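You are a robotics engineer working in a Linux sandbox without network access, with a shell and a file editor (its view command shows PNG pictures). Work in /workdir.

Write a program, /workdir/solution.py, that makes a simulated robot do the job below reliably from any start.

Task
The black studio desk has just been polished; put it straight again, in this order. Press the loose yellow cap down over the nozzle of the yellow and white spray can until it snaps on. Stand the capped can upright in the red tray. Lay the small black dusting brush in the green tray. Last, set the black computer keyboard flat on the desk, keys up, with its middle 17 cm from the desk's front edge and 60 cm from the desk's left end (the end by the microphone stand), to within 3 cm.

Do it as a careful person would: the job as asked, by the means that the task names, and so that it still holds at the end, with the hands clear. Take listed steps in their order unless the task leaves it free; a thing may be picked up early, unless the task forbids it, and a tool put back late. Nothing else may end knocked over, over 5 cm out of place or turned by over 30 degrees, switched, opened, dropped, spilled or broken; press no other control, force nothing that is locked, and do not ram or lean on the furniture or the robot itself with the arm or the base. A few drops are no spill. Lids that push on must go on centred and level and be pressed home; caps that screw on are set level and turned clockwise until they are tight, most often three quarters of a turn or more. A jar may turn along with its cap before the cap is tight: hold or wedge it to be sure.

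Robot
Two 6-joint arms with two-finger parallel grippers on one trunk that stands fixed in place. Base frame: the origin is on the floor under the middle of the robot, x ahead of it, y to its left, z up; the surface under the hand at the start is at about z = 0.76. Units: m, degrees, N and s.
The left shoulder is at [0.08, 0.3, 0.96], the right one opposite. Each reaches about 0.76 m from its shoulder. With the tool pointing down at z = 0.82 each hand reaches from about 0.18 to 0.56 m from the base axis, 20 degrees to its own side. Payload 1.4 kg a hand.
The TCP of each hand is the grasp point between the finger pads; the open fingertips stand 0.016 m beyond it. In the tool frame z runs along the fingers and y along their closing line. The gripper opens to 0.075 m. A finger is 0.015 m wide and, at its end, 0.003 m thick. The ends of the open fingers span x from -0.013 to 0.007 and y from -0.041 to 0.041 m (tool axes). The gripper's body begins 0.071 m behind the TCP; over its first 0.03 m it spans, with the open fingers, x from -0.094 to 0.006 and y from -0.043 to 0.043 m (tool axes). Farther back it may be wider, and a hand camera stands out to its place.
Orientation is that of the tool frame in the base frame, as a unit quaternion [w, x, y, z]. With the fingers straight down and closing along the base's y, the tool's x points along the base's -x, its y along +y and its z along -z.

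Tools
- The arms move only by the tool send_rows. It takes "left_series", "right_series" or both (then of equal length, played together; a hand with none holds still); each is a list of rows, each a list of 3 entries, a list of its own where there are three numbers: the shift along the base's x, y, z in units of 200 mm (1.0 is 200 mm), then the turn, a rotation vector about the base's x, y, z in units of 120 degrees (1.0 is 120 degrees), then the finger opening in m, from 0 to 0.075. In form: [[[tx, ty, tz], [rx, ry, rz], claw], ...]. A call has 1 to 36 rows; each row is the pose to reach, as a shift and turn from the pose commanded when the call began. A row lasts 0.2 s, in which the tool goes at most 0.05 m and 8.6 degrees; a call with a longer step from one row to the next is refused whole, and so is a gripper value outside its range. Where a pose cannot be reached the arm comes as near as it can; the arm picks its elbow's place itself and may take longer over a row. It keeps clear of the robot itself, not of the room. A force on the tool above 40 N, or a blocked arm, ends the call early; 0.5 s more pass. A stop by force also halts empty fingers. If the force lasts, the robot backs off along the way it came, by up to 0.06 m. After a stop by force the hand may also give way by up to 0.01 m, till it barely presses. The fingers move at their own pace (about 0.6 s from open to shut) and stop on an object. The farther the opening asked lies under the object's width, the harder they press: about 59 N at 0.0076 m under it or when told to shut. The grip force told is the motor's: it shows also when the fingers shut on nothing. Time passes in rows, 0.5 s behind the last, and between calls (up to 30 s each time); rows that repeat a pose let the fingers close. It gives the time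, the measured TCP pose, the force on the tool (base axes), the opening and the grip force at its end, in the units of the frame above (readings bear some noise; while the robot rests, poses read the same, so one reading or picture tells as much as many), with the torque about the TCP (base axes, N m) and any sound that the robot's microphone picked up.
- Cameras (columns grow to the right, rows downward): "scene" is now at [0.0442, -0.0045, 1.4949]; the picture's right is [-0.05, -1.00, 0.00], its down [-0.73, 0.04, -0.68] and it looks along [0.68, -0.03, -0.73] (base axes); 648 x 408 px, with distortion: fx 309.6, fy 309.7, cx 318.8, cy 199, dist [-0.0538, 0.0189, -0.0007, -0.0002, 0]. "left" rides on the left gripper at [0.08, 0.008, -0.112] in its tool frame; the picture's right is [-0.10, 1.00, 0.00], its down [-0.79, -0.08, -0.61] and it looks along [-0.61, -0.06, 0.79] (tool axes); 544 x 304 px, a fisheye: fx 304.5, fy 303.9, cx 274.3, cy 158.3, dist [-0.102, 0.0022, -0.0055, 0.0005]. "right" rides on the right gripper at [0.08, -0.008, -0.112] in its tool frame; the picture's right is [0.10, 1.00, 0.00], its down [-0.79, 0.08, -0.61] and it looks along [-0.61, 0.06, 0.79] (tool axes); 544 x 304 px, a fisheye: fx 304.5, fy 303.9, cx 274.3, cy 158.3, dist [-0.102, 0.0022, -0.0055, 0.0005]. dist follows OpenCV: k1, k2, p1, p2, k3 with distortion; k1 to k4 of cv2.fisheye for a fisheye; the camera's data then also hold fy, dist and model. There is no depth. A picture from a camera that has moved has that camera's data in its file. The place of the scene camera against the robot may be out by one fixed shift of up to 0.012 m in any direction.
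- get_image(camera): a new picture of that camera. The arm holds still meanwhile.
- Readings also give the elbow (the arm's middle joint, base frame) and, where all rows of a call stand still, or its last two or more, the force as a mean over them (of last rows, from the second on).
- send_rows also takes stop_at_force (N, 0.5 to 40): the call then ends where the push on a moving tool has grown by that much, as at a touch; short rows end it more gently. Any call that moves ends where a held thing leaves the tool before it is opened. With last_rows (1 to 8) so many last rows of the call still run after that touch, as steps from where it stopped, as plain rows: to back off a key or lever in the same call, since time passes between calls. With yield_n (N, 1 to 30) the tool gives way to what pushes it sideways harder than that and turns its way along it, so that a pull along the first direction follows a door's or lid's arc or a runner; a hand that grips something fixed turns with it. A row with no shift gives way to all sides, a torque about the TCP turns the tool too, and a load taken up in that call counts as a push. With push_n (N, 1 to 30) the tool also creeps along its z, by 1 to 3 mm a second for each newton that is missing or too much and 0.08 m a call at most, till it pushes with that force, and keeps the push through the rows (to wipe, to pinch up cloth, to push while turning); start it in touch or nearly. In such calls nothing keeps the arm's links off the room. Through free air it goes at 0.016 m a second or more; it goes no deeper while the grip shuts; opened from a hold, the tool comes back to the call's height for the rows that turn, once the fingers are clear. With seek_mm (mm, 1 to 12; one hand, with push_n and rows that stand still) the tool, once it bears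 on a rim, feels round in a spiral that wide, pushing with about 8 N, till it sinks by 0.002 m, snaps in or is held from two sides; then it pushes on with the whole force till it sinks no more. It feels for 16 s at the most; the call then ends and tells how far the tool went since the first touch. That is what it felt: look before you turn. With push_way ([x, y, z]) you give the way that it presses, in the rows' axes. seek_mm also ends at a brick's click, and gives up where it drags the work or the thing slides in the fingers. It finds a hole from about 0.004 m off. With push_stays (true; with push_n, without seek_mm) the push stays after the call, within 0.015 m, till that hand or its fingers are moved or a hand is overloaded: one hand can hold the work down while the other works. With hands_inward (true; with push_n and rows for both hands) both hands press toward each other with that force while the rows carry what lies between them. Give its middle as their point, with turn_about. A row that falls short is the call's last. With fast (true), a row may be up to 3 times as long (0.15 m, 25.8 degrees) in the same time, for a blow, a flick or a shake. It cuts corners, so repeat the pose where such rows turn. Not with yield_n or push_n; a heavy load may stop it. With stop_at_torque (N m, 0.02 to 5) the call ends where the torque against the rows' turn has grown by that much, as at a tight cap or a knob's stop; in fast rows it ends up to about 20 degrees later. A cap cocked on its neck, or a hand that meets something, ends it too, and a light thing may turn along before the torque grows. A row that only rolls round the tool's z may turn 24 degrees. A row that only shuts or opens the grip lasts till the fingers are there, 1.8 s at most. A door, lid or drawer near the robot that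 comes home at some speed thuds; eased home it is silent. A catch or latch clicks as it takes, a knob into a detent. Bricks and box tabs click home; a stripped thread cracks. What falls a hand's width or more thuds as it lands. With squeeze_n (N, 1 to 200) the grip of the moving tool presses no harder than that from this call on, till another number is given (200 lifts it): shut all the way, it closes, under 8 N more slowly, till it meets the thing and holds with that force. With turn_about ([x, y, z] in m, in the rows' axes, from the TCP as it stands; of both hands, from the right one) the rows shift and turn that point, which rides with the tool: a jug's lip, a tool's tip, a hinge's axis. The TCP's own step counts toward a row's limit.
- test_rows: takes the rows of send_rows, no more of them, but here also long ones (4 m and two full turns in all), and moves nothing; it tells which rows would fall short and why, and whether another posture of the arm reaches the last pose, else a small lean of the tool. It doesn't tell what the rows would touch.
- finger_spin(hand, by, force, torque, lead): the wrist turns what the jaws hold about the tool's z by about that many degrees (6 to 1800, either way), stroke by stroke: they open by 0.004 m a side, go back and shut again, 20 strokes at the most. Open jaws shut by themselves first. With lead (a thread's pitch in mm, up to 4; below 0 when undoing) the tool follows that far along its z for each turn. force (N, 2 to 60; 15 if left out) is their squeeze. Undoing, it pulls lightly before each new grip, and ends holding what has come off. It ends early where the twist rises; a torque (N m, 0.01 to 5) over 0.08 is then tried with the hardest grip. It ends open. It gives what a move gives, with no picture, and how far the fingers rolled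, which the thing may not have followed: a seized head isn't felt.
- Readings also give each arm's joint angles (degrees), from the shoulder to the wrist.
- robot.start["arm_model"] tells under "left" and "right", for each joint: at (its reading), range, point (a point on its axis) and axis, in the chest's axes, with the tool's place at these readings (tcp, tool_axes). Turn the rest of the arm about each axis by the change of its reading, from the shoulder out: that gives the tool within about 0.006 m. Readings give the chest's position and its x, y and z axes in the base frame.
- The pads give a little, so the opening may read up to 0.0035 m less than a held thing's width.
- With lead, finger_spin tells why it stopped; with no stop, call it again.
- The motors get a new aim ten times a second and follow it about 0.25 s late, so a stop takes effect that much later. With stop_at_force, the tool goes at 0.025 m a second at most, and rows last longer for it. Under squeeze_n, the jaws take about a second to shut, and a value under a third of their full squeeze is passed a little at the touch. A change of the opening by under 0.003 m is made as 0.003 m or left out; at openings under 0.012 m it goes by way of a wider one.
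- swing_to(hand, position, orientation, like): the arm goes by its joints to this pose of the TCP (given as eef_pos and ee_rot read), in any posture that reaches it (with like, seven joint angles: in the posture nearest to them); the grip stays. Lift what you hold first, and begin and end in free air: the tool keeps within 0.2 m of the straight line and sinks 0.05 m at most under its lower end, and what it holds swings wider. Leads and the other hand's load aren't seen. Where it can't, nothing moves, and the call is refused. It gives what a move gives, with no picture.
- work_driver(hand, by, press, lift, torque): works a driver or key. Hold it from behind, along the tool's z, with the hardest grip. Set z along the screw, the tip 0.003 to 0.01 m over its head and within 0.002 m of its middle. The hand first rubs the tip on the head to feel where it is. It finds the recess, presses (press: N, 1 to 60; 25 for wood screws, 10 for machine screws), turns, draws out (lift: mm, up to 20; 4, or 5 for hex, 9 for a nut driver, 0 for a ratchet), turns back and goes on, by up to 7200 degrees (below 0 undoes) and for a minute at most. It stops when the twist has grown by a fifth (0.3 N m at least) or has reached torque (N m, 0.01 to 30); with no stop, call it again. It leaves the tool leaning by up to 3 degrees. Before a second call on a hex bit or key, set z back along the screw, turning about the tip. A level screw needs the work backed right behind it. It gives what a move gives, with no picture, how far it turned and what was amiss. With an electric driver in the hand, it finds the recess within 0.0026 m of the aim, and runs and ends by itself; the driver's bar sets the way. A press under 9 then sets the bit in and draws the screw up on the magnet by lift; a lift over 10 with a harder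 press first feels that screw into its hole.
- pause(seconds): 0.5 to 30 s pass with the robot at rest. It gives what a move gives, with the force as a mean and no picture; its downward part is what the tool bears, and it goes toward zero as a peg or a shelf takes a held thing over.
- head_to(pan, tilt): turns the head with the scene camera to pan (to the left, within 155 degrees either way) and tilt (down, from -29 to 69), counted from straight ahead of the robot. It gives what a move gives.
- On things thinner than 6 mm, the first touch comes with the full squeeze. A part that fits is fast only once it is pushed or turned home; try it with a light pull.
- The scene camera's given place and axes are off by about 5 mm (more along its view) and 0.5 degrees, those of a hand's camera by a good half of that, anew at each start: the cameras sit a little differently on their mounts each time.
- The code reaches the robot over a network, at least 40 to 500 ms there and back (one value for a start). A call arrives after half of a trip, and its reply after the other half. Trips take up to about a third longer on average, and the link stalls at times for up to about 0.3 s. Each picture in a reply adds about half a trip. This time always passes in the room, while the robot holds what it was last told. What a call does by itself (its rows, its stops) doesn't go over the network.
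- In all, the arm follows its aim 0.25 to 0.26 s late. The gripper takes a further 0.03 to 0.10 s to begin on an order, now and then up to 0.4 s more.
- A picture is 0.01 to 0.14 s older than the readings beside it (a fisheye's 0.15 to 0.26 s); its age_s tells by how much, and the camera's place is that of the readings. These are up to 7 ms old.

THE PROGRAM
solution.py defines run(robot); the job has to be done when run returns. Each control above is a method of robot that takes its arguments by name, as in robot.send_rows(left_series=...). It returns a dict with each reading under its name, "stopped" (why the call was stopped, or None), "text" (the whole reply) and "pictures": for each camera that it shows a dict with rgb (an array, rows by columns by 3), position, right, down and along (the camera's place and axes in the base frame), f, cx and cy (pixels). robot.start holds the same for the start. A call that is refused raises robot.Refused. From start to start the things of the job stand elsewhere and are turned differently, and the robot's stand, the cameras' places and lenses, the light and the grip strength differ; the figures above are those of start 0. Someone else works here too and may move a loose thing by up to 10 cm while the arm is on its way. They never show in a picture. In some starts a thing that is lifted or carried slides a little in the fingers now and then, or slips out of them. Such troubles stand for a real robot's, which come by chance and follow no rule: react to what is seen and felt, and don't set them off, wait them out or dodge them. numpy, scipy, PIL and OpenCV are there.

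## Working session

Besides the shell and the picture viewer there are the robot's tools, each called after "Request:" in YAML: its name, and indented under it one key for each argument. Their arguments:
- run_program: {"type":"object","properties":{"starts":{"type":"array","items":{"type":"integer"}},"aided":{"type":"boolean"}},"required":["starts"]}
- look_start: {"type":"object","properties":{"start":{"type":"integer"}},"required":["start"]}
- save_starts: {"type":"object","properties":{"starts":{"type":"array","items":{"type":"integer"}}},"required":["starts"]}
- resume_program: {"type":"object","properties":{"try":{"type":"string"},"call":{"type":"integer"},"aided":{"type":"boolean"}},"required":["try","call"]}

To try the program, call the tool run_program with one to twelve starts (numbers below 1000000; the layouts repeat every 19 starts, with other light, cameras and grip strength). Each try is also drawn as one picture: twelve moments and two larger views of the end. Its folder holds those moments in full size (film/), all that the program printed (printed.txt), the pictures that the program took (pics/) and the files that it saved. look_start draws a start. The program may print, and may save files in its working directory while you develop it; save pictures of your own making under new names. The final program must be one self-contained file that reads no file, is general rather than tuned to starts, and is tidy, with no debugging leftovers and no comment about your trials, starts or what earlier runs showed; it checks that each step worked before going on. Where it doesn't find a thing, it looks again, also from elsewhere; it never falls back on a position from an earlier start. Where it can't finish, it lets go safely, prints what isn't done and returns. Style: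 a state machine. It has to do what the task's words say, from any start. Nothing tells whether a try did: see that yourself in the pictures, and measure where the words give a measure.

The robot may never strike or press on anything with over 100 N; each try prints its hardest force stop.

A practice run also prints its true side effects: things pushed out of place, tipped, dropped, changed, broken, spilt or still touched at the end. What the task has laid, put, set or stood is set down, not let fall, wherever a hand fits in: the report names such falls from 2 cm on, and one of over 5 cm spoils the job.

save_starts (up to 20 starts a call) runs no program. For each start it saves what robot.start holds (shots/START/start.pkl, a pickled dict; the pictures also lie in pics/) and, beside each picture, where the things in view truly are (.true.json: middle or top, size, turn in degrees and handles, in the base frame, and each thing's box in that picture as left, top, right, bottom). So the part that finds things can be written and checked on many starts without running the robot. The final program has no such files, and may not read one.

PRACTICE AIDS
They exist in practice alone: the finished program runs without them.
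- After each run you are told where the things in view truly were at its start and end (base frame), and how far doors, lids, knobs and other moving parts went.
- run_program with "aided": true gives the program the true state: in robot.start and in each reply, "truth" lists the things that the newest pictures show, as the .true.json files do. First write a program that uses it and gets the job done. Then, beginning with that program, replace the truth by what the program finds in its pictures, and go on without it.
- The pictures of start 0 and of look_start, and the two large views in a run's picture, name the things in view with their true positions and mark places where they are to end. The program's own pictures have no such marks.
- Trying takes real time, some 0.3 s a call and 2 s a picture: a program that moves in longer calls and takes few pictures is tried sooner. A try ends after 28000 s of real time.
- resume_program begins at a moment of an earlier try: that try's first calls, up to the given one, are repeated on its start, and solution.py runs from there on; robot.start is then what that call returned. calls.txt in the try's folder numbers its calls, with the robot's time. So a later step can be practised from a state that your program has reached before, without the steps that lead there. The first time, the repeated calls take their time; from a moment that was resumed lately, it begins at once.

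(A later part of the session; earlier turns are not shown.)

```bash
cd /workdir/dev; cat p8_job.py
```

```text
# ---------------------------------------------------------------- the job

KEYBOARD_GOAL = np.array([0.17, -0.60, 0.0])  # in the desk's frame
KEYBOARD_WITHIN = (0.018, 0.025)  # at first, and when more pushes do not better it
TOWARD_TRAYS, TOWARD_CORNER = (-10, 55), (38, 52)  # the head's pan and tilt
SQUEEZE, PRESSING_SQUEEZE = 25, 45  # N
MOST_PRESS, MOST_PUSH = 38, 20  # N
MOST_STRAIN = 21  # degrees
PRESS_RADIUS = 0.45  # farther from its base than this, the arm gives way before it presses hard enough
BRUSH_OPENING = 0.048
TIP_HEIGHT = 0.005  # of the fingertips above the desk when they push
RUN_UP = 0.028  # from where they begin to the keyboard
CAN_WEIGHT = 2.0  # N, roughly
SHAPES = {"can": Can(), "capped can": CappedCan(), "cap": Cap(), "brush": Brush(), "keyboard": Keyboard(),
          "red tray": Tray(0.092, 0.072, "red"), "green tray": Tray(0.112, 0.072, "green"), "desk": Desk()}

Stroke = collections.namedtuple("Stroke", "start way length slope")


class Hold:
    """What the right hand holds: its pose in the tool's frame, its width, and where it stood before."""

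    def __init__(self, name, pose, width, taken_from):
        self.name, self.pose, self.width, self.taken_from = name, pose, width, taken_from
        self.setbacks = 0


class Job:
    """A state machine: each state is a method that does one step, checks it and names the next.
    A step that fails leads by way of `back_off` to `survey`, which sees what is left to do."""

    def __init__(self, robot):
        self.link = Link(robot)
        self.right, self.left = Arm(self.link, "right"), Arm(self.link, "left")
        self.head = Head(self.link, (self.right, self.left))
        self.room = Room()
        self.hold = None
        self.chosen, self.failed = [], []
        self.press_radius, self.tip_trim, self.keyboard_is_heavy = PRESS_RADIUS, 0.0, False
        self.visits = collections.Counter()
        self.undone = ["cap not pressed on", "can not in the red tray", "brush not in the green tray",
                       "keyboard not in its place"]

    def run(self):
        state = "clear_view"
        while state != "end":
            self.visits[state] += 1
            if self.visits[state] > {"survey": 40, "back_off": 20, "shift_keyboard": 12}.get(state, 8):
                state = "give_up"
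            self.chosen = []
            try:
                state = getattr(self, state)()
            except Trouble as trouble:
                print(f"{state}: {trouble}")
                self.failed += self.chosen
                state = "end" if state == "give_up" else "back_off"
        print("Not done: " + "; ".join(self.undone) if self.undone else "The desk is put straight.")

    # ------------------------------------------------------------ looking

    @property
    def held(self):
        return self.hold.name if self.hold else None

    def look(self):
        """Updates the room, the right hand's error and the pose of what it holds from new pictures."""
        arm, room = self.right, self.room
        scene, hand = views = self.head.view(TOWARD_TRAYS), arm.view()
        if self.held == "cap":
            room["cap"].shape = Cap(arm.width - 0.0003)
        if self.hold:
            room[self.held].pose = hand.pose @ self.hold.pose
        if not arm.usual_error:
            room.line_up(hand)
        room.refine(views, room.small, self.held, loose=0.0015 if arm.usual_error else 0.02)
        if arm.usual_error or sum(room[name].in_sight(hand) * room[name].support(hand) for name in room.small) > 0.4:
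            arm.learn(hand)
            self.head.learn(scene)
        if self.hold and room.shows(self.held, views):
            self.hold.pose = hand.pose.inv() @ room[self.held].pose
        return views

    def see(self, *names):
        """Makes sure that these things, and what is held, are in place, and that no other has gone."""
        if self.hold and not self.holds():
            raise Trouble(f"the {self.held} has slipped out")
        views = self.look()
        if self.hold and self.room[self.held].shape.is_round:
            names += (self.held,)
        for name in self.room.small:
            if self.room.lacks(name, views) or (name in names and not self.room.shows(name, views)):
                raise Trouble(f"the {name} is not where it should be")

    def find_desk(self):
        """Finds the desk's corner and the keyboard, and measures them in one picture. The desk
        is sought again once the keyboard is known, which may jut out and pass for its edge."""
        room, corner = self.room, (on_desk(0.32, 0.85), (0.17, 0.22), 4.0)
        for direction in (TOWARD_CORNER, (48, 48), (28, 55)):
            views = [self.head.view(direction)]
            if (room.find("desk", SHAPES["desk"], views, *corner)
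                    and room.find("keyboard", SHAPES["keyboard"], views, room["desk"].pose @ Pose([0.17, -0.55, 0]),
                                  (0.18, 0.3), 50.0)
                    and room.find("desk", SHAPES["desk"], views, *corner)):
                room.refine(views, ["desk", "keyboard"], loose=0.02)
                return

    def tie_corner_view(self):
        """Fits the view of the desk's corner to the small things, whose places the hand has seen."""
        view = self.head.view(TOWARD_CORNER)
        self.room.line_up(view)
        self.room.refine([view], self.room.small, loose=0.0005)
        self.head.learn(view)

    def find_things(self, views):
        """Searches for the small things that are not yet known; returns whether all are."""
        room = self.room
        area = room["desk"].pose @ Pose([0.18, -1.03, 0]), (0.165, 0.32)
        if "can" not in room:
            room.find("can", SHAPES["capped can"], views, *area)
            if "can" not in room or self.cap_likeness(views) < 0.8:
                room.find("can", SHAPES["can"], views, *area)
        wanted = ["cap", "red tray", "green tray", "brush"][self.cap_is_on():]
        for name in wanted:
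            if name == "brush" and name not in room and "green tray" in room:
                room.find(name, SHAPES[name], views, room["green tray"].pose.shifted(Tray.floor * UP), 0.024, 32.0)
            if name not in room:
                room.find(name, SHAPES[name], views, *area)
        if self.held != "can" and self.spare_in("red tray", "can") > -0.008:
            room["can"].pose.p[2] = DESK_Z + Tray.floor
        return all(name in room for name in ["can"] + wanted)

    def cap_likeness(self, views):
        top = self.room["can"].pose.p + Can.seat * UP
        return max(search(view, SHAPES["cap"], view.free, top, 0.009, []).merit for view in views)

    def cap_is_on(self):
        return "can" in self.room and isinstance(self.room["can"].shape, CappedCan)

    def spare_in(self, tray, name):
        """How far a thing keeps inside a tray's walls; negative if it is not inside."""
        if tray not in self.room or name not in self.room:
            return -1.0
        tray, thing = self.room[tray], self.room[name]
        solid = thing.shape.solid
        return tray.shape.spare(tray.pose.local(thing.pose.apply(solid[solid[:, 2] < 0.01])))

    def keyboard_off(self):
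        """The way from the keyboard's middle to its place."""
        return (self.room["desk"].pose.apply(KEYBOARD_GOAL) - self.room["keyboard"].pose.p) * [1, 1, 0]

    # ------------------------------------------------------------ planning and moving

    def clearance(self, arm, pose, ignore=(), opening=None, over_desk=True):
        """How far the hand, and what it holds, keep from other things at this pose."""
        points = hand_skin(max(arm.claw, round(arm.width, 2)) if opening is None else opening)
        if self.hold and arm is self.right:
            points, ignore = np.vstack([points, self.hold.pose.apply(self.room[self.held].shape.skin)]), (self.held, *ignore)
        points = np.vstack([pose.apply(points), arm.wrist(pose).apply(WRIST_SKIN)])
        return min(self.room.clearance(points, ignore), points[:, 2].min() - DESK_Z + 0.01 if over_desk else 1.0)

    def route(self, arm, goal, high=False, margin=0.02):
        """A way from the hand's aim to the goal that keeps clear of everything, or None."""
        start, level_only = arm.aim, self.held and arm is self.right
        ends = [(pose.p, self.clearance(arm, pose)) for pose in (start, goal)]
        higher = max(start.p[2], goal.p[2])
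        ways = [] if high else [(0, 0)] + [(higher + rise, drawn_in) for rise in (0, 0.03, 0.07) for drawn_in in (0, 0.09)]
        for z, drawn_in in ways + [(1.01, 0), (1.03, 0.1), (1.05, 0.3), (0.97, 0), (0.93, 0), (0.89, 0)]:
            a, b = (arm.raised(pose, z, drawn_in) if z else pose for pose in (start, goal))
            across = line(a, b, 0.03) if level_only else arm.sweep(a, b)
            if across is None:
                continue
            path = [pose for leg, far in ((line(start, a, 0.03), a is not start), (across, True), (line(b, goal, 0.03), b is not goal))
                    if far for pose in leg]
            if all(self.clearance(arm, pose) > min(margin, *(c + 0.2 * np.linalg.norm(pose.p - p) for p, c in ends)) - 0.002
                   and arm.slack(pose) > 0 for pose in path):
                return path
        return None

    def go_to_best(self, arm, options, what, high=False):
        """Options are (cost, poses). Travels to the first pose of the cheapest one that can be
        reached and followed, and returns that option. What has gone wrong before comes last."""
        def rank(option):
            return sum(np.linalg.norm(option[1][0].minus(pose) * [1, 1, 1, 0.1, 0.1, 0.1]) < 0.015
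                       for pose in self.failed), option[0]

        for option in sorted(options, key=rank)[:20]:
            path = self.route(arm, option[1][0], high)
            if path and arm.can_follow(path + option[1][1:]):
                self.chosen = [option[1][0]]
                arm.follow(path)
                return option
        raise Trouble(f"no clear way to {what}")

    def step_clear(self, arm):
        """A short step to where the hand has most room."""
        least, options = min(self.clearance(arm, arm.aim), 0.01) - 0.003, []
        for way, rise in itertools.product(range(0, 360, 45), (0.2, 1.0)):
            path = line(arm.aim, arm.aim.shifted(0.04 * unit(level(way) + rise * UP)), 0.012)
            room = np.array([self.clearance(arm, pose) for pose in path])
            if room.min() > least and arm.slack(path[-1]) > 0:
                options.append((-(room / np.arange(1, len(path) + 1)).sum(), path))
        for _, path in sorted(options, key=lambda option: option[0]):
            if arm.can_follow(path):
                arm.follow(path)
                return

    def park(self, arm):
        """Takes a hand over everything to its own side, out of the scene camera's way."""
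        if arm is self.left:
            goals = [arm.polar(90, 0.26, 1.0)]
        elif self.hold:
            z = DESK_Z + 0.27 - self.room[self.held].shape.height
            goals = [self.carrying(arm.polar(bearing, radius, z).p, bearing)
                     for radius in (0.3, 0.36, 0.42) for bearing in (-30, -45, -60)]
        else:
            goals = [arm.polar(-30, 0.3, 1.0)]
        for _ in range(4):
            if min(np.linalg.norm(goal.p - arm.pose.p) for goal in goals) < 0.03:
                return
            try:
                self.go_to_best(arm, [(0, [goal]) for goal in goals if arm.slack(goal) > 2], "the side", high=True)
            except Trouble:
                self.step_clear(arm)
        raise Trouble("no clear way to the side")

    def carrying(self, p, yaw):
        """The tool's pose that puts the held thing, level, at this place."""
        return Pose(p, about_z(yaw)) @ self.hold.pose.inv()

    def close_on(self, name, width):
        """Shuts the right hand on a thing, which then lies midway between the fingers."""
        arm = self.right
        arm.grip(0.0, 7, squeeze_n=SQUEEZE)
        if abs(arm.width - width) > 0.007:
            raise Trouble(f"the fingers did not shut on the {name}")
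        thing, tool = self.room[name], arm.pose
        place = Pose(thing.pose.p, about_z(heading(np.cross(tool.R[:, 1], UP))))
        self.hold = Hold(name, tool.inv() @ place, arm.width, place)
        self.hold.pose.p[1] -= self.hold.pose.apply((thing.shape.height - 0.015) * UP)[1]

    def holds(self):
        return self.hold is not None and abs(self.right.width - self.hold.width) < 0.008

    def set_down(self, place):
        """Lowers the held thing till something bears it; returns how far above the place it stays."""
        arm, goal = self.right, self.carrying(place.p, place.yaw)
        for pose in line(arm.aim, goal.shifted(0.002 * UP), 0.005):
            arm.move(pose, free=pose.p[2] > goal.p[2] + 0.011)
            if arm.missed[2] < -0.006:
                break
        else:
            arm.move(goal.shifted(-0.002 * UP), 0.004, force=-3 * UP, free=False)
        return arm.pose.p[2] - goal.p[2]

    def release(self, opening=OPEN):
        """Opens the right hand and draws it off along its fingers."""
        arm = self.right
        if self.hold:
            rest = arm.pose @ self.hold.pose
            self.room[self.held].pose, self.hold = Pose(rest.p, about_z(rest.yaw)), None
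        arm.move(arm.pose, force=(0, 0, 0), free=False)
        arm.grip(opening, 4)
        ways = [arm.aim @ Pose([0, 0, -back]) for back in (0.06, 0.05, 0.04, 0.03)]
        away = next((pose for pose in ways if arm.slack(pose) > 0), arm.raised(arm.aim, arm.aim.p[2] + 0.05))
        arm.move(away, 0.015)

    # ------------------------------------------------------------ states

    def clear_view(self):
        for arm in (self.right, self.left):
            arm.move(arm.polar(0, 0.3, 0.96))
        return "survey"

    def survey(self):
        """With the arms aside, finds everything afresh and picks the first step that is left."""
        room, arm = self.room, self.right
        self.park(self.right)
        self.park(self.left)
        room.things = {self.held: Thing(room[self.held].shape, arm.pose @ self.hold.pose)} if self.hold else {}
        self.find_desk()
        view = self.head.view(TOWARD_TRAYS)
        complete = self.find_things([view])
        room.refine([view], [name for name in room.small if name != self.held], loose=0.02)
        if self.hold:
            return {"cap": "bring_cap", "can": "stand_can" if self.cap_is_on() else "put_down", "brush": "lay_brush"}[self.held]
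        if arm.usual_error and TOWARD_CORNER not in self.head.errors:
            self.tie_corner_view()
            self.find_desk()
        for bearing in (28, 5, 48):
            if complete and arm.usual_error:
                break
            arm.grip(OPEN, 1)
            self.go_to_best(arm, [(0, [arm.polar(bearing, 0.28, 1.02, 12)])], "a look at the desk")
            complete = self.find_things(self.look())
< truncated lines 297-437 >
                arm.move(rest, force=-force * UP, free=False)
                if self.link.heard_snap or np.hypot(*arm.missed[:2]) > 0.009 or arm.missed[2] > 0.014:
                    break
                arm.bear_on(-UP)
            pressed, leaning = arm.force, arm.drift - drift
            for share in (0.6, 0.3, 0.0):
                arm.drift = drift + share * leaning
                arm.move(rest.shifted(-0.002 * UP), force=share * pressed, free=False)
        arm.drift = drift
        if not self.link.heard_snap:
            self.press_radius = max(self.press_radius - 0.04, 0.37)
            arm.grip(0.0, 3, squeeze_n=SQUEEZE)
            arm.move(arm.pose.shifted(0.02 * UP), 0.006)
            self.see("can")
            arm.move(self.over_can(Can.height + 0.014, (arm.pose @ self.hold.pose).yaw), 0.01)
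            return "bring_cap"
        self.see("can")
        place = Pose(room["can"].pose.p, about_z(room.things.pop("cap").pose.yaw))
        room.things["can"] = Thing(SHAPES["capped can"], place)
        self.hold = Hold("can", arm.pose.inv() @ place, arm.width, place)
        return "lift_can"

    def take_can(self):
        return "lift_can" if self.take("can", self.grasps_by_cap("can"), OPEN, 2 * Cap.radius) else "survey"

    def lift_can(self):
        """Lifts the can by its cap, which proves the cap fast."""
        arm, place = self.right, self.hold.taken_from
        arm.settle(self.carrying(place.p + 0.014 * UP, place.yaw), 0.004, 0.004, force=CAN_WEIGHT * UP)
        self.see()
        if self.room["can"].pose.p[2] < DESK_Z + 0.005:
            self.link.heard_snap = False
            self.set_down(place.shifted(self.room["can"].pose.p - place.p))
            self.release()
            return "survey"
        arm.move(self.carrying(place.p + 0.045 * UP, place.yaw), 0.012)
        return "stand_can"

    def stand_can(self):
        bearing = self.right.bearing(self.room["red tray"].pose.p)
        return self.put_in("red tray", [bearing + off for off in (15, 25, 5, 35, -5, -15)], OPEN)

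    def put_in(self, tray, yaws, opening):
        """Carries the held thing over a tray, centres it there by sight, and sets it down."""
        arm, room, name = self.right, self.room, self.held
        planned, options = room[tray].pose, []
        for cost, yaw in enumerate(yaws):
            poses = [self.carrying(planned.p + height * UP, yaw) for height in (0.045, Tray.floor)]
            if min(arm.slack(pose) for pose in poses) > 0 and min(self.clearance(arm, pose, (tray,)) for pose in poses) > 0.004:
                options.append((cost, poses, yaw - planned.yaw))
        *_, turned = self.go_to_best(arm, options, f"the {tray}")

        def place(height, along):
            yaw = planned.yaw + wrap(room[tray].pose.yaw - planned.yaw, 180) + turned
            return Pose(room[tray].pose.p + height * UP + along * level(yaw), about_z(yaw))

        for along in (0.0, -0.005, 0.005):
            for _ in range(4):
                self.see(tray)
                goal = place(Tray.height + 0.007, along)
                if np.linalg.norm((room[name].pose.p - goal.p) * [1, 1, 0.3]) < 0.0025 and room[name].pose.tilt < 3:
                    break
                arm.settle(self.carrying(goal.p, goal.yaw), 0.002)
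            if self.set_down(place(Tray.floor, along)) < 0.005:
                self.release(opening)
                return "survey"
            arm.move(arm.pose.shifted(0.022 * UP), 0.008, force=(0, 0, 0))
        print(f"The {name} does not go down into the {tray} as it is held.")
        return "put_down"

    def brush_grasps(self):
        arm, brush, tray = self.right, self.room["brush"].pose, self.room["green tray"].pose
        options = []
        for pitch in (0, 10, 20, 30, 40):
            if arm.slack(Pose(tray.p + 0.08 * UP, tool_axes(wrap(tray.yaw, 180), pitch))) < 3:
                continue
            for yaw, roll, along in itertools.product((brush.yaw, brush.yaw + 180), (0, -12, 12, -20, 20), (0, -0.015, -0.03)):
                grasp = Pose(brush.p + (Brush.height - 0.007) * UP + along * level(yaw),
                             turn(np.radians(roll) * level(yaw)) @ tool_axes(yaw, pitch))
                poses = [grasp @ Pose(back) for back in ([0.025, 0, -0.055], [0, 0, -0.03], [0, 0, 0])] + [grasp.shifted(0.05 * UP)]
                room = min(self.clearance(arm, pose, ("brush",), BRUSH_OPENING) for pose in poses)
                if room > 0.004 and min(arm.slack(pose) for pose in poses[::2]) > 4:
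                    options.append((0.4 * abs(pitch - 28) + abs(roll) - 400 * along + 1500 * max(0.022 - room, 0)
                                    + 0.05 * abs(wrap(yaw - arm.bearing(brush.p))), poses))
        return options

    def take_brush(self):
        if not self.take("brush", self.brush_grasps(), BRUSH_OPENING, Brush.width):
            return "survey"
        self.lift(0.045)
        return "lay_brush"

    def lay_brush(self):
        return self.put_in("green tray", [wrap(self.room["green tray"].pose.yaw, 180)], BRUSH_OPENING)

    def strokes(self, side, length):
        """Ways for the shut left fingertips to push the keyboard along `side` of its own frame."""
        arm, keyboard = self.left, self.room["keyboard"]
        way, across = keyboard.pose.R @ side, keyboard.pose.R @ np.cross(UP, side)
        half, breadth = abs(keyboard.shape.high @ side), abs(keyboard.shape.high @ np.cross(UP, side))
        askew = np.radians(wrap(keyboard.pose.yaw - self.room["desk"].pose.yaw, 180))
        points, options, aims = hand_skin(0.0), [], []
        for facing, back, lean in itertools.product(range(0, 360, 30), (25, 15, 6, -4, -14), range(-40, 41, 10)):
            axes = turn(np.radians(lean) * way) @ turn(-np.radians(back) * across) @ tool_axes(heading(way) + facing)
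            ahead, height = points @ axes.T @ way, points @ axes[2]
            tip = height.min()
            height = height - tip
            front = ahead[height < 0.004].max()
            overhang = np.degrees(np.arctan2(ahead - front, height)[(height > 0.004) & (height < 0.04)].max())
            if overhang < 22 and (points @ axes[2])[points[:, 2] < -0.06].min() - tip > 0.035:
                aims.append((max(overhang + 5, 0) + 0.1 * abs(lean) + 0.1 * abs(back), axes, front, tip, overhang))
        shares = (0.65, 0.8) if self.keyboard_is_heavy and breadth > half else (0, 0.15, 0.35, 0.65)
        for offset in np.unique(np.outer((-breadth, breadth), shares)):
            rate = -offset / (0.04 + half ** 2 + offset ** 2)
            run = length if abs(askew + rate * length) < 0.2 or not offset else max(np.sign(rate) * 0.2 - askew, 0, key=abs) / rate
            for cost, axes, front, tip, overhang in sorted(aims, key=lambda aim: aim[0]) if run > 0.3 * length else ():
                start = Pose(keyboard.pose.p - (half + front + RUN_UP) * way + offset * across + (TIP_HEIGHT - tip) * UP, axes)
                poses = [start.shifted(0.06 * UP), start, start.shifted((RUN_UP + run + 0.02) * way)]
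                if all(arm.slack(pose) > 4 for pose in poses) and min(self.clearance(arm, p, ("keyboard",), 0.0) for p in poses) > 0.008:
                    options.append((cost + 2 * abs(np.degrees(askew + rate * run)) + 20 * (1 - run / length), poses,
                                    Stroke(start, way, run, 0.12 if overhang > 3 else 0.08)))
                    if sum(abs((option[2].start.p - start.p) @ across) < 0.004 for option in options) >= 3:
                        break
        return options

    def next_strokes(self):
        """Strokes along the keyboard's length while that is needed and possible, else across it."""
        off = self.keyboard_off() @ self.room["keyboard"].pose.R
        for axis in (1, 0):
            options = self.strokes(np.sign(off[axis]) * np.eye(3)[axis], abs(off[axis])) if abs(off[axis]) > 0.011 else []
            if options:
                return options
        return []

    def reach_keyboard(self):
        """Brings the left fingertips over the start of a stroke; returns the stroke, or None if
        the keyboard is no longer where it was."""
        arm, room = self.left, self.room
        planned = room["keyboard"].pose
        *_, stroke = self.go_to_best(arm, self.next_strokes(), "the keyboard")
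        arm.settle(stroke.start.shifted(0.045 * UP), 0.004)
        view = self.head.view(TOWARD_CORNER)
        there = search(view, SHAPES["keyboard"], view.free, planned.p, 0.008, [planned.yaw])
        if there.in_sight < 0.4 and there.likeness > 0.6:  # the arm hides it
            return stroke
        room.find("keyboard", SHAPES["keyboard"], [view], planned, 0.12, 40.0)
        room.refine([view], ["keyboard"], loose=0.02)
        moved = room["keyboard"].pose.apply(planned.local(stroke.start.p)) - stroke.start.p
        return stroke if np.linalg.norm(moved) < 0.01 else None

    def feel_desk(self, touching):
        """Lowers the left fingertips lightly onto the desk; returns how far above this pose they meet it."""
        arm = self.left
        arm.settle(touching.shifted(0.012 * UP), 0.003, 0.012)
        for depth in (-0.003, 0.001, 0.005, 0.009):
            arm.move(touching.shifted(-depth * UP), 0.004, force=-3 * UP, free=False)
            if arm.read("ft_force")[2] > 10:
                break
        above, arm.aim = arm.pose.p[2] - touching.p[2], arm.pose
        arm.move(touching.shifted(0.012 * UP), force=(0, 0, 0))
        return above if abs(above) < 0.008 else 0.0

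    def shift_keyboard(self):
        """One straight push, along the keyboard's length or across it. Where it begins in front
        of the desk, so that its height cannot be felt, the fingertips come in on a slant."""
        arm = self.left
        arm.grip(0.0, 3, squeeze_n=20)
        stroke = self.reach_keyboard()
        if stroke is None:
            return "survey"
        if self.room["desk"].pose.local(stroke.start.apply([0, 0, 0.016]))[0] > 0.012:
            above, slant = self.feel_desk(stroke.start.shifted(-TIP_HEIGHT * UP)), 0.0
        else:
            above, slant = self.tip_trim, 0.006
        start = stroke.start.shifted(above * UP)
        arm.settle(start.shifted(slant * UP), 0.0022, 0.012)
        self.push(stroke._replace(start=start), slant)
        return "survey"

    def push(self, stroke, slant):
        arm, (start, way, length, slope) = self.left, stroke
        pushing, drift = unit(way - slope * UP), arm.drift
        force, touched, gone, gained = 0.0, None, 0.0, 0.0
        try:
            for _ in range(80):
                left = 1.0 if touched is None else length - (gone - touched)
                if left < 0.005:
                    return
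                stride = 0.007 if touched is None else 0.01 if gained > 0.003 else 0.004
                ahead = gone + min(stride, 0.003 + 0.6 * left)
                lifted = slant * max(1 - ahead / RUN_UP, 0.0)
                arm.move(start.shifted(ahead * way + lifted * UP), 0.007, force=force * pushing, free=False)
                gained = (arm.pose.p - start.p) @ way - gone
                gone += gained
                self.check_push(force, touched is None and gone > RUN_UP + 0.023)
                force = max(force + 0.7 * arm.bear_on(pushing, sticks=True), force + 1.0 if gained < 0.001 else 0.0)
                if touched is None and force > 2.2:
                    touched = gone
        finally:
            arm.drift, arm.force, arm.aim = drift, np.zeros(3), start.shifted(gone * way)
            arm.move(start.shifted(max(gone - 0.018, 0.0) * way + 0.004 * UP), 0.008)
            arm.move(arm.aim.shifted(0.05 * UP))

    def check_push(self, force, missed):
        """Ends a push that goes wrong, and sets the next one up otherwise."""
        arm = self.left
        if missed or arm.missed[2] < -0.007 or arm.read("ft_force")[2] > 18:
            self.tip_trim = max(self.tip_trim - 0.002, -0.002)
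            raise Trouble("the fingertips ride over the keyboard's edge")
        if force > MOST_PUSH or arm.strain > MOST_STRAIN or arm.missed[2] > 0.006:
            self.tip_trim, self.keyboard_is_heavy = min(self.tip_trim + 0.002, 0.004), True
            raise Trouble("the keyboard does not give way")

    def back_off(self):
        """Brings the right hand clear of what it was at, with what it still holds."""
        arm = self.right
        if self.held == "cap" and self.link.heard_snap:
            self.release()
        if self.holds():
            self.hold.setbacks += 1
            arm.move(arm.raised(arm.pose, min(arm.pose.p[2] + 0.04, 1.02)), 0.012, force=np.maximum(arm.force, 0))
            return "survey" if self.hold.setbacks < 3 else "put_down" if self.hold.setbacks < 6 else "give_up"
        if self.hold or arm.claw < 0.04:
            self.room.things.pop(self.held, None)
            self.hold = None
            self.release()
        return "survey"

    def free_spots(self):
        """Places on the desk for the held thing, as options. A bare can goes where it is best capped."""
        arm, room, options = self.right, self.room, []
        here = (arm.pose @ self.hold.pose).p
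        for spot in room["desk"].pose.apply(lattice(np.arange(0.06, 0.25, 0.02), np.arange(-1.16, -0.8, 0.02), 0)):
            poses = [self.carrying(spot + height * UP, arm.bearing(spot)) for height in (0.025, 0.0)]
            clear = self.clearance(arm, poses[1], opening=OPEN, over_desk=False)
            if clear > 0.012 and arm.slack(poses[1] @ Pose([0, 0, -0.05])) > 0:
                cost = np.hypot(*(spot - here)[:2]) + 5 * max(0.035 - clear, 0)
                if self.held == "can" and "cap" in room:
                    cost += 10 * self.hindrance(spot, 0.03) + 1.5 * max(0.34 - np.hypot(*(spot - arm.base)[:2]), 0)
                options.append((cost, poses, Pose(spot, about_z(arm.bearing(spot)))))
        return options

    def put_down(self):
        """Sets the held thing down on a free spot of the desk."""
        arm = self.right
        *_, place = self.go_to_best(arm, self.free_spots(), "a free spot")
        if self.hold.setbacks < 3:
            self.see()
        arm.settle(self.carrying(place.p + 0.014 * UP, place.yaw), 0.004, 0.008)
        if self.set_down(place) > 0.008:
            raise Trouble(f"the {self.held} does not come down on the desk")
        self.release()
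        return "survey"

    def finish(self):
        self.park(self.right)
        return "end"

    def give_up(self):
        """Lets go of what is held, on a free spot or else right below, and clears the hands away."""
        if self.holds():
            with contextlib.suppress(Trouble):
                self.put_down()
        if self.holds():
            below = self.right.pose @ self.hold.pose
            self.set_down(on_desk(*below.p[:2], below.yaw))
            self.release()
        self.park(self.right)
        self.park(self.left)
        return "end"


def run(robot):
    Job(robot).run()
```

```bash
cd /workdir/dev; sed -n 295,440p p8_job.py
```

```text
            self.go_to_best(arm, [(0, [arm.polar(bearing, 0.28, 1.02, 12)])], "a look at the desk")
            complete = self.find_things(self.look())
        self.link.heard_snap = self.link.heard_snap and (self.cap_is_on() or "can" not in room)
        within = KEYBOARD_WITHIN[self.visits["shift_keyboard"] > 4]
        steps = [("take_cap", "cap not pressed on", self.link.heard_snap),
                 ("take_can", "can not in the red tray", self.spare_in("red tray", "can") > -0.008),
                 ("take_brush", "brush not in the green tray", self.spare_in("green tray", "brush") > -0.004),
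                 ("shift_keyboard", "keyboard not in its place",
                  "keyboard" in room and np.linalg.norm(self.keyboard_off()) < within)]
        self.undone = [text for _, text, done in steps if not done]
        return next((state for state, _, done in steps if not done), "finish")

    def round_grasps(self, name, height, pitches, later=()):
        """Ways to take a round thing at this height, at pitches that also reach the later places."""
        arm, point, options = self.right, self.room[name].pose.p + height * UP, []
        for pitch in pitches:
            slack = min([arm.slack(Pose(p + 0.02 * level(arm.bearing(p)), tool_axes(arm.bearing(p), pitch)))
                         for p in later], default=20)
            for off in range(-70, 71, 10) if slack > 4 else ():
                grasp = Pose(point, tool_axes(arm.bearing(point) + off, pitch))
                poses = [grasp @ Pose([0, 0, -back]) for back in (0.065, 0.03, 0.0)] + [grasp.shifted(0.045 * UP)]
                room = min(self.clearance(arm, pose, (name,), OPEN) for pose in poses)
                if room > 0.004 and min(arm.slack(pose) for pose in poses[::2]) > 4:
                    options.append((pitch + 0.15 * abs(off) + 2 * max(8 - slack, 0) + 1500 * max(0.025 - room, 0), poses))
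        return options

    def grasps_by_cap(self, name):
        later = [self.room["red tray"].pose.p + 0.245 * UP, self.room["can"].pose.p + 0.245 * UP]
        return self.round_grasps(name, self.room[name].shape.height - 0.022, range(20, 51, 5), later)

    def approach(self, name, poses):
        """From the first of the poses, brings the open hand to the third, following the thing as
        the hand's camera shows it. Returns False if it is not about where it was planned for."""
        arm, planned = self.right, self.room[name].pose
        for pose in poses[1:3]:
            self.see(name)
            now = self.room[name].pose
            turned = 0.0 if self.room[name].shape.is_round else wrap(now.yaw - planned.yaw, 180)
            if np.linalg.norm(now.p - planned.p) > 0.015 or abs(turned) > 10:
                return False
            goal = Pose(now.p, about_z(turned)) @ pose.shifted(-planned.p)
            aside = goal @ Pose([0, 0, goal.local(arm.aim.p)[2]])
            if np.linalg.norm(aside.p - arm.pose.p) > 0.004:
                arm.move(aside)
            arm.settle(goal, 0.0025, 0.012)
        self.see(name)
        return np.linalg.norm(self.room[name].pose.p - now.p) < 0.006

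    def take(self, name, grasps, opening, width):
        """Grips a thing by the best of the grasps. Returns False if it has been moved meanwhile."""
        arm = self.right
        arm.grip(opening, 2)
        _, poses = self.go_to_best(arm, grasps, f"the {name}")
        try:
            arrived = self.approach(name, poses)
        except Trouble:
            arm.move(poses[0])
            raise
        if not arrived:
            arm.move(poses[0])
            return False
        self.close_on(name, width)
        return True

    def lift(self, height):
        self.right.move(self.right.aim.shifted(height * UP), 0.012)
        self.see()

    def hindrance(self, spot, margin=0.0):
        """By how far a can on this spot is too far out for pressing, or in the way to the cap."""
        arm, cap = self.right, self.room["cap"].pose.p
        aside = off_segment(spot, cap, cap - 0.2 * level(arm.bearing(cap)))
        radius = np.hypot(*(spot - arm.base)[:2])
        return max(radius + margin - self.press_radius, 0) + max(0.11 + margin / 2 - aside, 0)

    def fetch_can(self):
        """Takes the bare can by its body, to stand it where the cap can be pressed on."""
        if not self.take("can", self.round_grasps("can", 0.142, (40, 45, 50, 55, 60)), OPEN, 2 * Can.radius):
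            return "survey"
        self.lift(0.025)
        return "put_down"

    def take_cap(self):
        room, on_can = self.room, self.cap_is_on()
        if on_can:
            place = room["can"].pose
            room.things.update(can=Thing(SHAPES["can"], place), cap=Thing(SHAPES["cap"], place.shifted(Can.seat * UP)))
        elif self.hindrance(room["can"].pose.p) > 0 and self.visits["fetch_can"] < 4:
            return "fetch_can"
        if not self.take("cap", self.grasps_by_cap("cap"), OPEN, 2 * Cap.radius):
            return "survey"
        if on_can:
            return "seat_cap"
        self.lift(0.04)
        return "bring_cap"

    def over_can(self, height, yaw):
        return self.carrying(self.room["can"].pose.p + height * UP, yaw)

    def bring_cap(self):
        """Brings the cap over the can and down over its nozzle."""
        arm, room, hover = self.right, self.room, Can.height + 0.014
        planned, options = room["can"].pose.p, []
        if np.hypot(*(planned - arm.base)[:2]) > self.press_radius + 0.03 and self.visits["fetch_can"] < 4:
            return "put_down"
        for off in range(-30, 31, 10):
            yaw = arm.bearing(planned) + off
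            poses = [self.over_can(height, yaw) for height in (hover, Can.seat)]
            poses.insert(0, poses[0].shifted(-0.06 * level(yaw)))
            if min(arm.slack(pose) for pose in poses) > 0 and min(self.clearance(arm, pose, ("can",)) for pose in poses) > 0.008:
                options.append((abs(off), poses, yaw))
        *_, yaw = self.go_to_best(arm, options, "the can")
        self.see("can")
        arm.settle(self.over_can(hover, yaw), 0.003)
        self.see("can")
        arm.settle(self.over_can(Can.seat + 0.016, yaw), 0.002, 0.008)
        return "seat_cap"

    def seat_cap(self):
        """Sets the cap, centred and level, on the can's shoulder."""
        arm, room = self.right, self.room
        yaw = (arm.pose @ self.hold.pose).yaw
        for _ in range(4):
            self.see("can")
            miss = room["cap"].pose.p - room["can"].pose.p - Can.seat * UP
            if self.link.heard_snap or (np.hypot(*miss[:2]) < 0.003 and miss[2] < 0.005 and room["cap"].pose.tilt < 4):
                return "press_cap"
            if np.hypot(*miss[:2]) > 0.012:
                raise Trouble("the can is not under the cap")
            if miss[2] < 0.01:
                arm.move(arm.pose.shifted(0.012 * UP), 0.006, force=(0, 0, 0))
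                self.see("can")
            arm.settle(self.over_can(Can.seat + 0.01, yaw), 0.0012)
            arm.move(self.over_can(Can.seat, yaw), 0.005, force=-2 * UP, free=False)
        raise Trouble("the cap does not sit squarely on the can")

    def press_cap(self):
        """Presses straight down, harder step by step, till the cap is heard to snap."""
        arm, room = self.right, self.room
        arm.grip(0.0, 3, squeeze_n=PRESSING_SQUEEZE)
        rest, drift = Pose(arm.pose.p, arm.aim.R), arm.drift
        with contextlib.suppress(Trouble):
            for force in range(4, MOST_PRESS + 1, 2):
                arm.move(rest, force=-force * UP, free=False)
                if self.link.heard_snap or np.hypot(*arm.missed[:2]) > 0.009 or arm.missed[2] > 0.014:
                    break
```

```bash
cd /workdir/dev; cat p7_arm.py p6_room.py p5_body.py
```

```text
# ---------------------------------------------------------------- the robot

STIFFNESS = np.array([80.0, 80.0, 80.0, 10.0, 10.0, 10.0])  # of the joints, N m per radian
FRICTION = np.array([0.1, 0.48, 0.33, 0.2, 0.14, 0.15])  # degrees by which the joints trail, as a first guess
MOST_DRIFT = np.array([1.5, 3.0, 3.0, 3.0, 2.0, 2.0])  # degrees that may be made up for in free air
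OPEN = 0.075


class Link:
    """The robot's controls and its newest readings."""

    def __init__(self, robot):
        self.robot = robot
        self.readings = robot.start
        self.heard_snap = False

    def call(self, control, **arguments):
        try:
            reply = getattr(self.robot, control)(**arguments)
        except self.robot.Refused as refusal:
            raise Trouble(f"{control} was refused: {refusal}") from refusal
        if "left_eef_pos" in reply:
            self.readings = reply
        self.heard_snap |= any(row.startswith("heard") and "snap" in row for row in reply["text"].splitlines())
        return reply

    def picture(self, camera):
        return self.call("get_image", camera=camera)["pictures"][camera]


class Arm:
    """One arm. Poses are true ones: `error` leads from the tool as read to the tool as seen.
    The joints are soft, so commands lead the wanted angles by `drift`, by the friction in each
    joint's `way`, and by what it takes to exert `force`."""

    def __init__(self, link, side):
        start = link.readings
        self.link, self.side = link, side
        self.kinematics = Kinematics(start["arm_model"][side], np.array(start["chest position"]))
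        self.base = self.kinematics.points[0] * [1, 1, 0]
        self.mount = self.reading.inv() @ lens_pose(start["pictures"][side])
        self.error, self.usual_error = Pose(), None
        self.command = self.aim = self.reading
        self.claw = OPEN
        self.drift, self.way, self.force = np.zeros(6), np.zeros(6), np.zeros(3)
        self.friction = FRICTION.copy()

    def read(self, name):
        return self.link.readings[f"{self.side}_{name}"]

    @property
    def reading(self):
        w, x, y, z = self.read("ee_rot")
        return Pose(self.read("eef_pos"), Rotation.from_quat([x, y, z, w]).as_matrix())

    @property
    def pose(self):
        return self.reading @ self.error

    @property
    def joints(self):
        return np.array(self.read("joint angles"))[self.kinematics.keep]

    @property
    def width(self):
        return self.read("grip_width")

    def solve(self, pose, near=None):
        return self.kinematics.inverse(pose @ self.error.inv(), near)

    def slack(self, pose):
        """Degrees that the tightest joint has left at the pose, before its end, a stretched
        elbow or the hand's camera meeting the upper arm; negative if out of reach."""
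        q = self.solve(pose)
        if q is None:
            return -1.0
        low, high = self.kinematics.range.T
        gap = off_segment(pose.apply(HAND_CAMERA), *self.kinematics.forward(q)[1][1:3]) - 0.055
        return float(min((q - low).min(), (high - q).min(), (q[2] - 12) / 2, 168 - q[2], np.degrees(gap / 0.15)))

    def raised(self, pose, z, drawn_in=0.0):
        """The pose at no less than this height, drawn toward the arm's base till it is in reach."""
        pose, inward = pose.shifted(max(z - pose.p[2], 0.0) * UP), -level(self.bearing(pose.p))
        spare = max(np.hypot(*(pose.p - self.base)[:2]) - 0.26, 0.0)
        for shift in np.arange(min(drawn_in, spare), spare, 0.015):
            if self.slack(pose.shifted(shift * inward)) > 2:
                return pose.shifted(shift * inward)
        return pose.shifted(spare * inward)

    def polar(self, bearing, radius, z, pitch=0.0):
        return Pose(self.base + radius * level(bearing) + z * UP, tool_axes(bearing, pitch))

    def bearing(self, point):
        return heading(point - self.base)

    def wrist(self, pose):
        """The wrist's frame with the tool at this pose. It hinges in the arm's upright plane."""
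        centre = pose.apply(WRIST_CENTRE)
        hinge = level(self.bearing(centre) + 90)
        x = unit(np.cross(hinge, pose.R[:, 2]))
        return Pose(centre, np.c_[x, hinge, np.cross(x, hinge)])

    def sweep(self, start, goal, step=7.0):
        """Poses on the way between two poses that is straight in the joints; None if there is none."""
        a, b = self.solve(start), self.solve(goal)
        if a is None or b is None:
            return None
        count = int(np.abs(b - a).max() / step) + 1
        return [self.kinematics.forward(q)[0] @ self.error for q in np.linspace(a, b, count + 1)[1:-1]] + [goal]

    def give(self, jacobian, force):
        """The angles by which the joints give while the tool exerts this force."""
        return np.degrees(jacobian[:3].T @ force / STIFFNESS)

    def commands(self, poses, force):
        """What to command so that the tool passes the poses while its force changes to `force`."""
        q, commands = self.joints, []
        for pose, exerted in zip(poses, np.linspace(self.force, force, len(poses) + 1)[1:]):
            wanted = self.solve(pose, q)
            if wanted is None:
                raise Trouble(f"the {self.side} arm cannot reach")
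            self.way = np.where(np.abs(wanted - q) > 0.07, np.sign(wanted - q), self.way)
            q = wanted
            tool, _, jacobian = self.kinematics.forward(q)
            lead = self.drift + self.way * self.friction + self.give(jacobian, exerted)
            commands.append((pose @ self.error.inv()).nudged(self.kinematics.forward(q + lead)[0].minus(tool)))
        return commands

    def rows(self, commands):
        rows, spin = [], np.zeros(3)
        for command in commands:
            shift, nearest = np.split(command.minus(self.command), 2)
            other_way = nearest - 2 * np.pi * unit(nearest)
            spin = other_way if np.linalg.norm(other_way - spin) < np.linalg.norm(nearest - spin) else nearest
            rows.append([(shift / 0.2).tolist(), (np.degrees(spin) / 120).tolist(), self.claw])
        return {self.side + "_series": rows}

    def can_follow(self, poses):
        """Asks the robot, which knows its own body, whether the poses are in reach."""
        poses = poses[::-(len(poses) // 36 + 1)][::-1]
        try:
            reply = self.link.call("test_rows", **self.rows([pose @ self.error.inv() for pose in poses]))
        except Trouble:
            return False
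        return "fall short" not in reply["text"]

    def send(self, commands, **options):
        """Plays commands, in steps that a row can take."""
        steps = []
        for command in commands:
            steps += line(steps[-1] if steps else self.command, command, 0.048, 8.3)
        for first in range(0, len(steps), 36):
            batch = steps[first:first + 36]
            reply = self.link.call("send_rows", **self.rows(batch), **options)
            self.command = batch[-1]
            if reply["stopped"] or "out of reach" in reply["text"]:
                self.link.call("pause", seconds=1.0)
                self.command = self.reading
            elif "leant on" not in reply["text"]:
                continue
            self.aim, self.drift, self.force = self.pose, np.zeros(6), np.zeros(3)
            raise Trouble(f"the {self.side} arm was hindered: {reply['stopped'] or 'by its reach or by a touch'}")

    def follow(self, poses, force=None, free=True):
        """Moves through the poses. In free air, what is missed at the end is made up for from then on."""
        force = self.force if force is None else np.array(force, float)
        way, joints = self.way, self.joints
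        commands = self.commands(poses, force)
        self.aim, self.force = poses[-1], force
        self.send(commands + commands[-1:])
        if free:
            short = self.in_joints(self.missed)
            turned_back = (way * self.way < 0) & (np.abs(self.joints - joints).max() < 5)
            friction = np.clip(self.friction + 0.4 * short * self.way * turned_back, 0.5 * FRICTION, 1.7 * FRICTION)
            self.drift = np.clip(self.drift + 0.9 * short - (friction - self.friction) * self.way, -MOST_DRIFT, MOST_DRIFT)
            self.friction = friction

    @property
    def missed(self):
        return self.aim.minus(self.pose)

    @property
    def strain(self):
        """Degrees by which the wrist is bent away from its command."""
        return float(np.degrees(np.linalg.norm(self.command.minus(self.reading)[3:])))

    def in_joints(self, delta):
        jacobian = self.kinematics.forward(self.joints)[2]
        return np.degrees(np.linalg.solve(jacobian.T @ jacobian + 1e-5 * np.eye(6), jacobian.T @ delta))

    def move(self, goal, step=0.025, **how):
        self.follow(line(self.aim, goal, step), **how)

    def settle(self, goal, within=0.0015, step=0.02, force=None):
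        """Moves to the goal in free air, and on until the readings show it there."""
        for _ in range(5):
            self.move(goal, step, force=force)
            if np.linalg.norm(self.missed * [1, 1, 0.6, 0.1, 0.1, 0.1]) < within:
                return
        if np.linalg.norm(self.missed[:3]) > 0.006:
            raise Trouble(f"the {self.side} hand is held up")

    def bear_on(self, way, sticks=False):
        """In touch with something: returns the force along `way` that would undo the present lag,
        and makes up for the part of the miss that this force does not explain. Where the touch
        sticks, a small miss to the side is let be, as making up for it would only press sideways."""
        jacobian = self.kinematics.forward(self.joints)[2]
        per_newton = jacobian @ np.radians(self.give(jacobian, way))
        lacking = (self.missed[:3] @ way) / (per_newton[:3] @ way)
        unexplained = self.missed - lacking * per_newton
        if sticks:
            aside = self.missed[:3] - (self.missed[:3] @ way) * way
            unexplained[:3] = aside - np.clip(aside, -0.0015, 0.0015)
        self.drift = self.drift + 0.6 * self.in_joints(unexplained)
        return lacking

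    def grip(self, opening, rows=5, **options):
        self.claw = opening
        self.send([self.command] * rows, **options)

    def view(self):
        """A picture of the hand's camera, placed by what is known of the hand's error."""
        view = View(self.link.picture(self.side), self.mount)
        view.pose = view.told @ self.error
        view.prior = view.told @ (self.usual_error or Pose())
        view.spread = spread(0.004, 0.003, 1.2, 1.2) if self.usual_error else spread(0.005, 0.005, 4.0, 4.0)
        for solid in finger_solids(self.width) + [PALM]:
            view.paint_hull(view.free, view.pose.apply(solid), 0, 6)
        return view

    def learn(self, view):
        error = view.told.inv() @ view.pose
        self.aim, self.error = self.aim @ self.error.inv() @ error, error
        usual = self.usual_error or error
        self.usual_error = usual.nudged(0.25 * error.minus(usual))

    def solids(self):
        return ([self.pose.apply(solid) for solid in hand_solids(self.width)]
                + [self.wrist(self.pose).apply(solid) for solid in WRIST]
                + link_solids(self.kinematics.forward(self.joints)[1]))


class Head:
    """The scene camera. For each direction, `errors` lead from its pose as told to its pose as fitted."""

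    def __init__(self, link, arms):
        self.link, self.arms = link, arms
        self.errors, self.direction = {}, None

    def view(self, direction):
        if direction != self.direction:
            self.link.call("head_to", pan=direction[0], tilt=direction[1])
            self.direction = direction
        view = View(self.link.picture("scene"))
        view.pose = view.prior = view.told @ self.errors.get(direction, Pose())
        view.spread = spread(0.002, 0.002, 0.15, 0.15) if direction in self.errors else spread(0.012, 0.008, 0.7, 0.6)
        for arm in self.arms:
            for solid in arm.solids():
                view.paint_hull(view.free, solid, 0, 3)
        return view

    def learn(self, view):
        self.errors[self.direction] = view.told.inv() @ view.pose


def line(start, goal, step=0.025, turn_step=6.0):
    """Poses on the straight way from the start, which is left out, to the goal."""
    delta = goal.minus(start)
    count = int(max(np.linalg.norm(delta[:3]) / step, np.degrees(np.linalg.norm(delta[3:])) / turn_step)) + 1
    return [start.nudged(delta * k / count) for k in range(1, count + 1)]


# ---------------------------------------------------------------- what is known of the room

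EQUIPMENT = [Shape(block((0.39, 0.9), (-2.0, 0.3), (0, 0.8))),  # in the desk's frame: the shelf,
             Shape(block((0.22, 0.9), (-2.0, -1.35), (0, 0.21))),  # the instruments on the right,
             Shape(block((-0.1, 0.9), (0.03, 0.5), (-0.7, 0.8)))]  # the microphone stand
STAND = Shape(block((-0.3, 0.158), (-0.43, 0.43), (0, 0.857)))  # what the robot keeps free round its stand


class Trouble(Exception):
    """A step did not go as it should."""


class Room:
    """The desk and the job's things, by name, where the pictures last showed them."""

    def __init__(self):
        self.things = {}

    def __getitem__(self, name):
        if name not in self.things:
            raise Trouble(f"the {name} is not to be seen")
        return self.things[name]

    def __contains__(self, name):
        return name in self.things

    @property
    def small(self):
        return [name for name in self.things if name not in ("desk", "keyboard")]

    def find(self, name, shape, views, middle, reach, turn_range=90.0):
        """Searches the pictures, less the other things, for an upright shape within reach and
        turn_range of the pose `middle`. What is not found is forgotten."""
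        self.things.pop(name, None)
        yaws, matches = middle.yaw + np.arange(-turn_range, turn_range, shape.yaw_step), []
        beside_trays = shape.is_black and middle.p[2] < DESK_Z + Tray.floor / 2
        for view in views:
            mask = view.free.copy()
            for other in self.things.values():
                for part in other.shape.parts if beside_trays or not isinstance(other.shape, Tray) else ():
                    view.paint_hull(mask, other.pose.apply(part), 0, 1)
            matches.append(search(view, shape, mask, middle.p, reach, yaws))
        best = max(matches, key=lambda match: match.merit)
        if best.merit >= shape.sure:
            self.things[name] = Thing(shape, best.pose)
        return name in self

    def line_up(self, view):
        """Brings a hand's picture of unknown error roughly onto the coloured things."""
        coloured = [Thing(thing.shape, thing.pose) for thing in self.things.values() if not thing.shape.is_black]
        fit([view], coloured, reaches=(0.045, 0.032, 0.022, 0.015, 0.01, 0.006))

    def refine(self, views, names, held=None, loose=0.0015):
        """Fits the cameras and the named things to the pictures. What is held rides with the last view."""
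        for name in names:
            thing = self[name]
            thing.seen, thing.carrier = {}, views[-1] if name == held else None
            if thing.carrier:
                thing.prior, thing.spread = thing.carrier.pose.inv() @ thing.pose, thing.shape.play
            else:
                yaw = 0.0 if thing.shape.is_round else min(4.0, np.degrees(0.7 * loose / thing.shape.reach))
                thing.prior, thing.spread = thing.pose, spread(loose, 0.0, 0.0, yaw)
            if thing.shape.is_black and np.linalg.norm(views[-1].lens.p - thing.pose.p) < Brush.near:
                slide_onto_edges(views[-1], thing, list(self.things.values()))
        fit(views, [self[name] for name in names], [thing for name, thing in self.things.items() if name not in names])

    def shows(self, name, views):
        """Whether the pictures of the last fit show the thing where it is thought to be."""
        thing = self[name]
        return any(thing.in_sight(view) > 0.25 and thing.support(view) > (0.7 if thing.shape.is_black else 0.6)
                   for view in views)

    def lacks(self, name, views):
        """Whether they show its place plainly, and empty."""
        thing = self[name]
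        return not self.shows(name, views) and any(thing.in_sight(view) > 0.8 and thing.support(view) < 0.4
                                                   for view in views)

    def clearance(self, points, ignore=()):
        """How far the points keep from the job's things, the desk's equipment and the robot's stand."""
        nearest = STAND.distance(points).min()
        for name, thing in self.things.items():
            for shape in () if name in ignore else EQUIPMENT if name == "desk" else [thing.shape]:
                nearest = min(nearest, shape.distance(thing.pose.local(points)).min())
        return float(nearest)


# ---------------------------------------------------------------- the robot's own shape

FINGER = [(0.016, -0.013, 0.003), (-0.012, -0.026, 0.008), (-0.031, -0.046, 0.014),
          (-0.050, -0.094, 0.023), (-0.071, -0.094, 0.025)]  # sections: z, least x, thickness
PALM = block((-0.094, 0.009), (-0.045, 0.045), (-0.101, -0.061))
ROLL_MOTOR = block((-0.075, -0.013), (-0.031, 0.031), (-0.2, -0.101))
BRACKET = block((-0.013, 0.07), (-0.014, 0.014), (-0.136, -0.118))
HAND_CAMERA = block((0.066, 0.102), (-0.024, 0.024), (-0.138, -0.1))
WRIST_CENTRE = np.array([-0.044, 0.0, -0.166])  # in the tool's frame
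WRIST = [block((-0.091, -0.031), (-0.031, 0.031), (-0.07, 0.031)),  # in the wrist's frame: its motor
         block((-0.036, 0.036), (-0.045, 0.045), (-0.114, -0.04))]  # and its hinge
WRIST_SKIN = np.vstack([skin(solid) for solid in WRIST])


def finger_solids(opening):
    sections = [block((x, 0.007), (opening / 2, opening / 2 + thick), (z,)) for z, x, thick in FINGER]
    return [np.vstack(pair) * [1, side, 1] for side in (-1, 1) for pair in zip(sections, sections[1:])]


def hand_solids(opening):
    return finger_solids(opening) + [PALM, ROLL_MOTOR, BRACKET, HAND_CAMERA]


@functools.lru_cache(maxsize=None)
def hand_skin(opening):
    return np.vstack([skin(solid) for solid in hand_solids(opening)])


def link_solids(joints):
    """Hulls round an arm's links, from the places of its joints."""
    ball = lathe([(0.035, -0.055), (0.065, 0.0), (0.035, 0.055)], 8)
    lifted = [0.6 * joints[2] + 0.4 * joints[3] + 0.045 * UP + ball]
    return ([np.vstack([a + ball, b + ball]) for a, b in zip(joints[:2], joints[1:3])]
            + [np.vstack([joints[2] + ball, joints[3] + 0.75 * ball] + lifted),
               np.vstack([joints[3] + 0.7 * ball, joints[4] + 0.7 * ball])])
```

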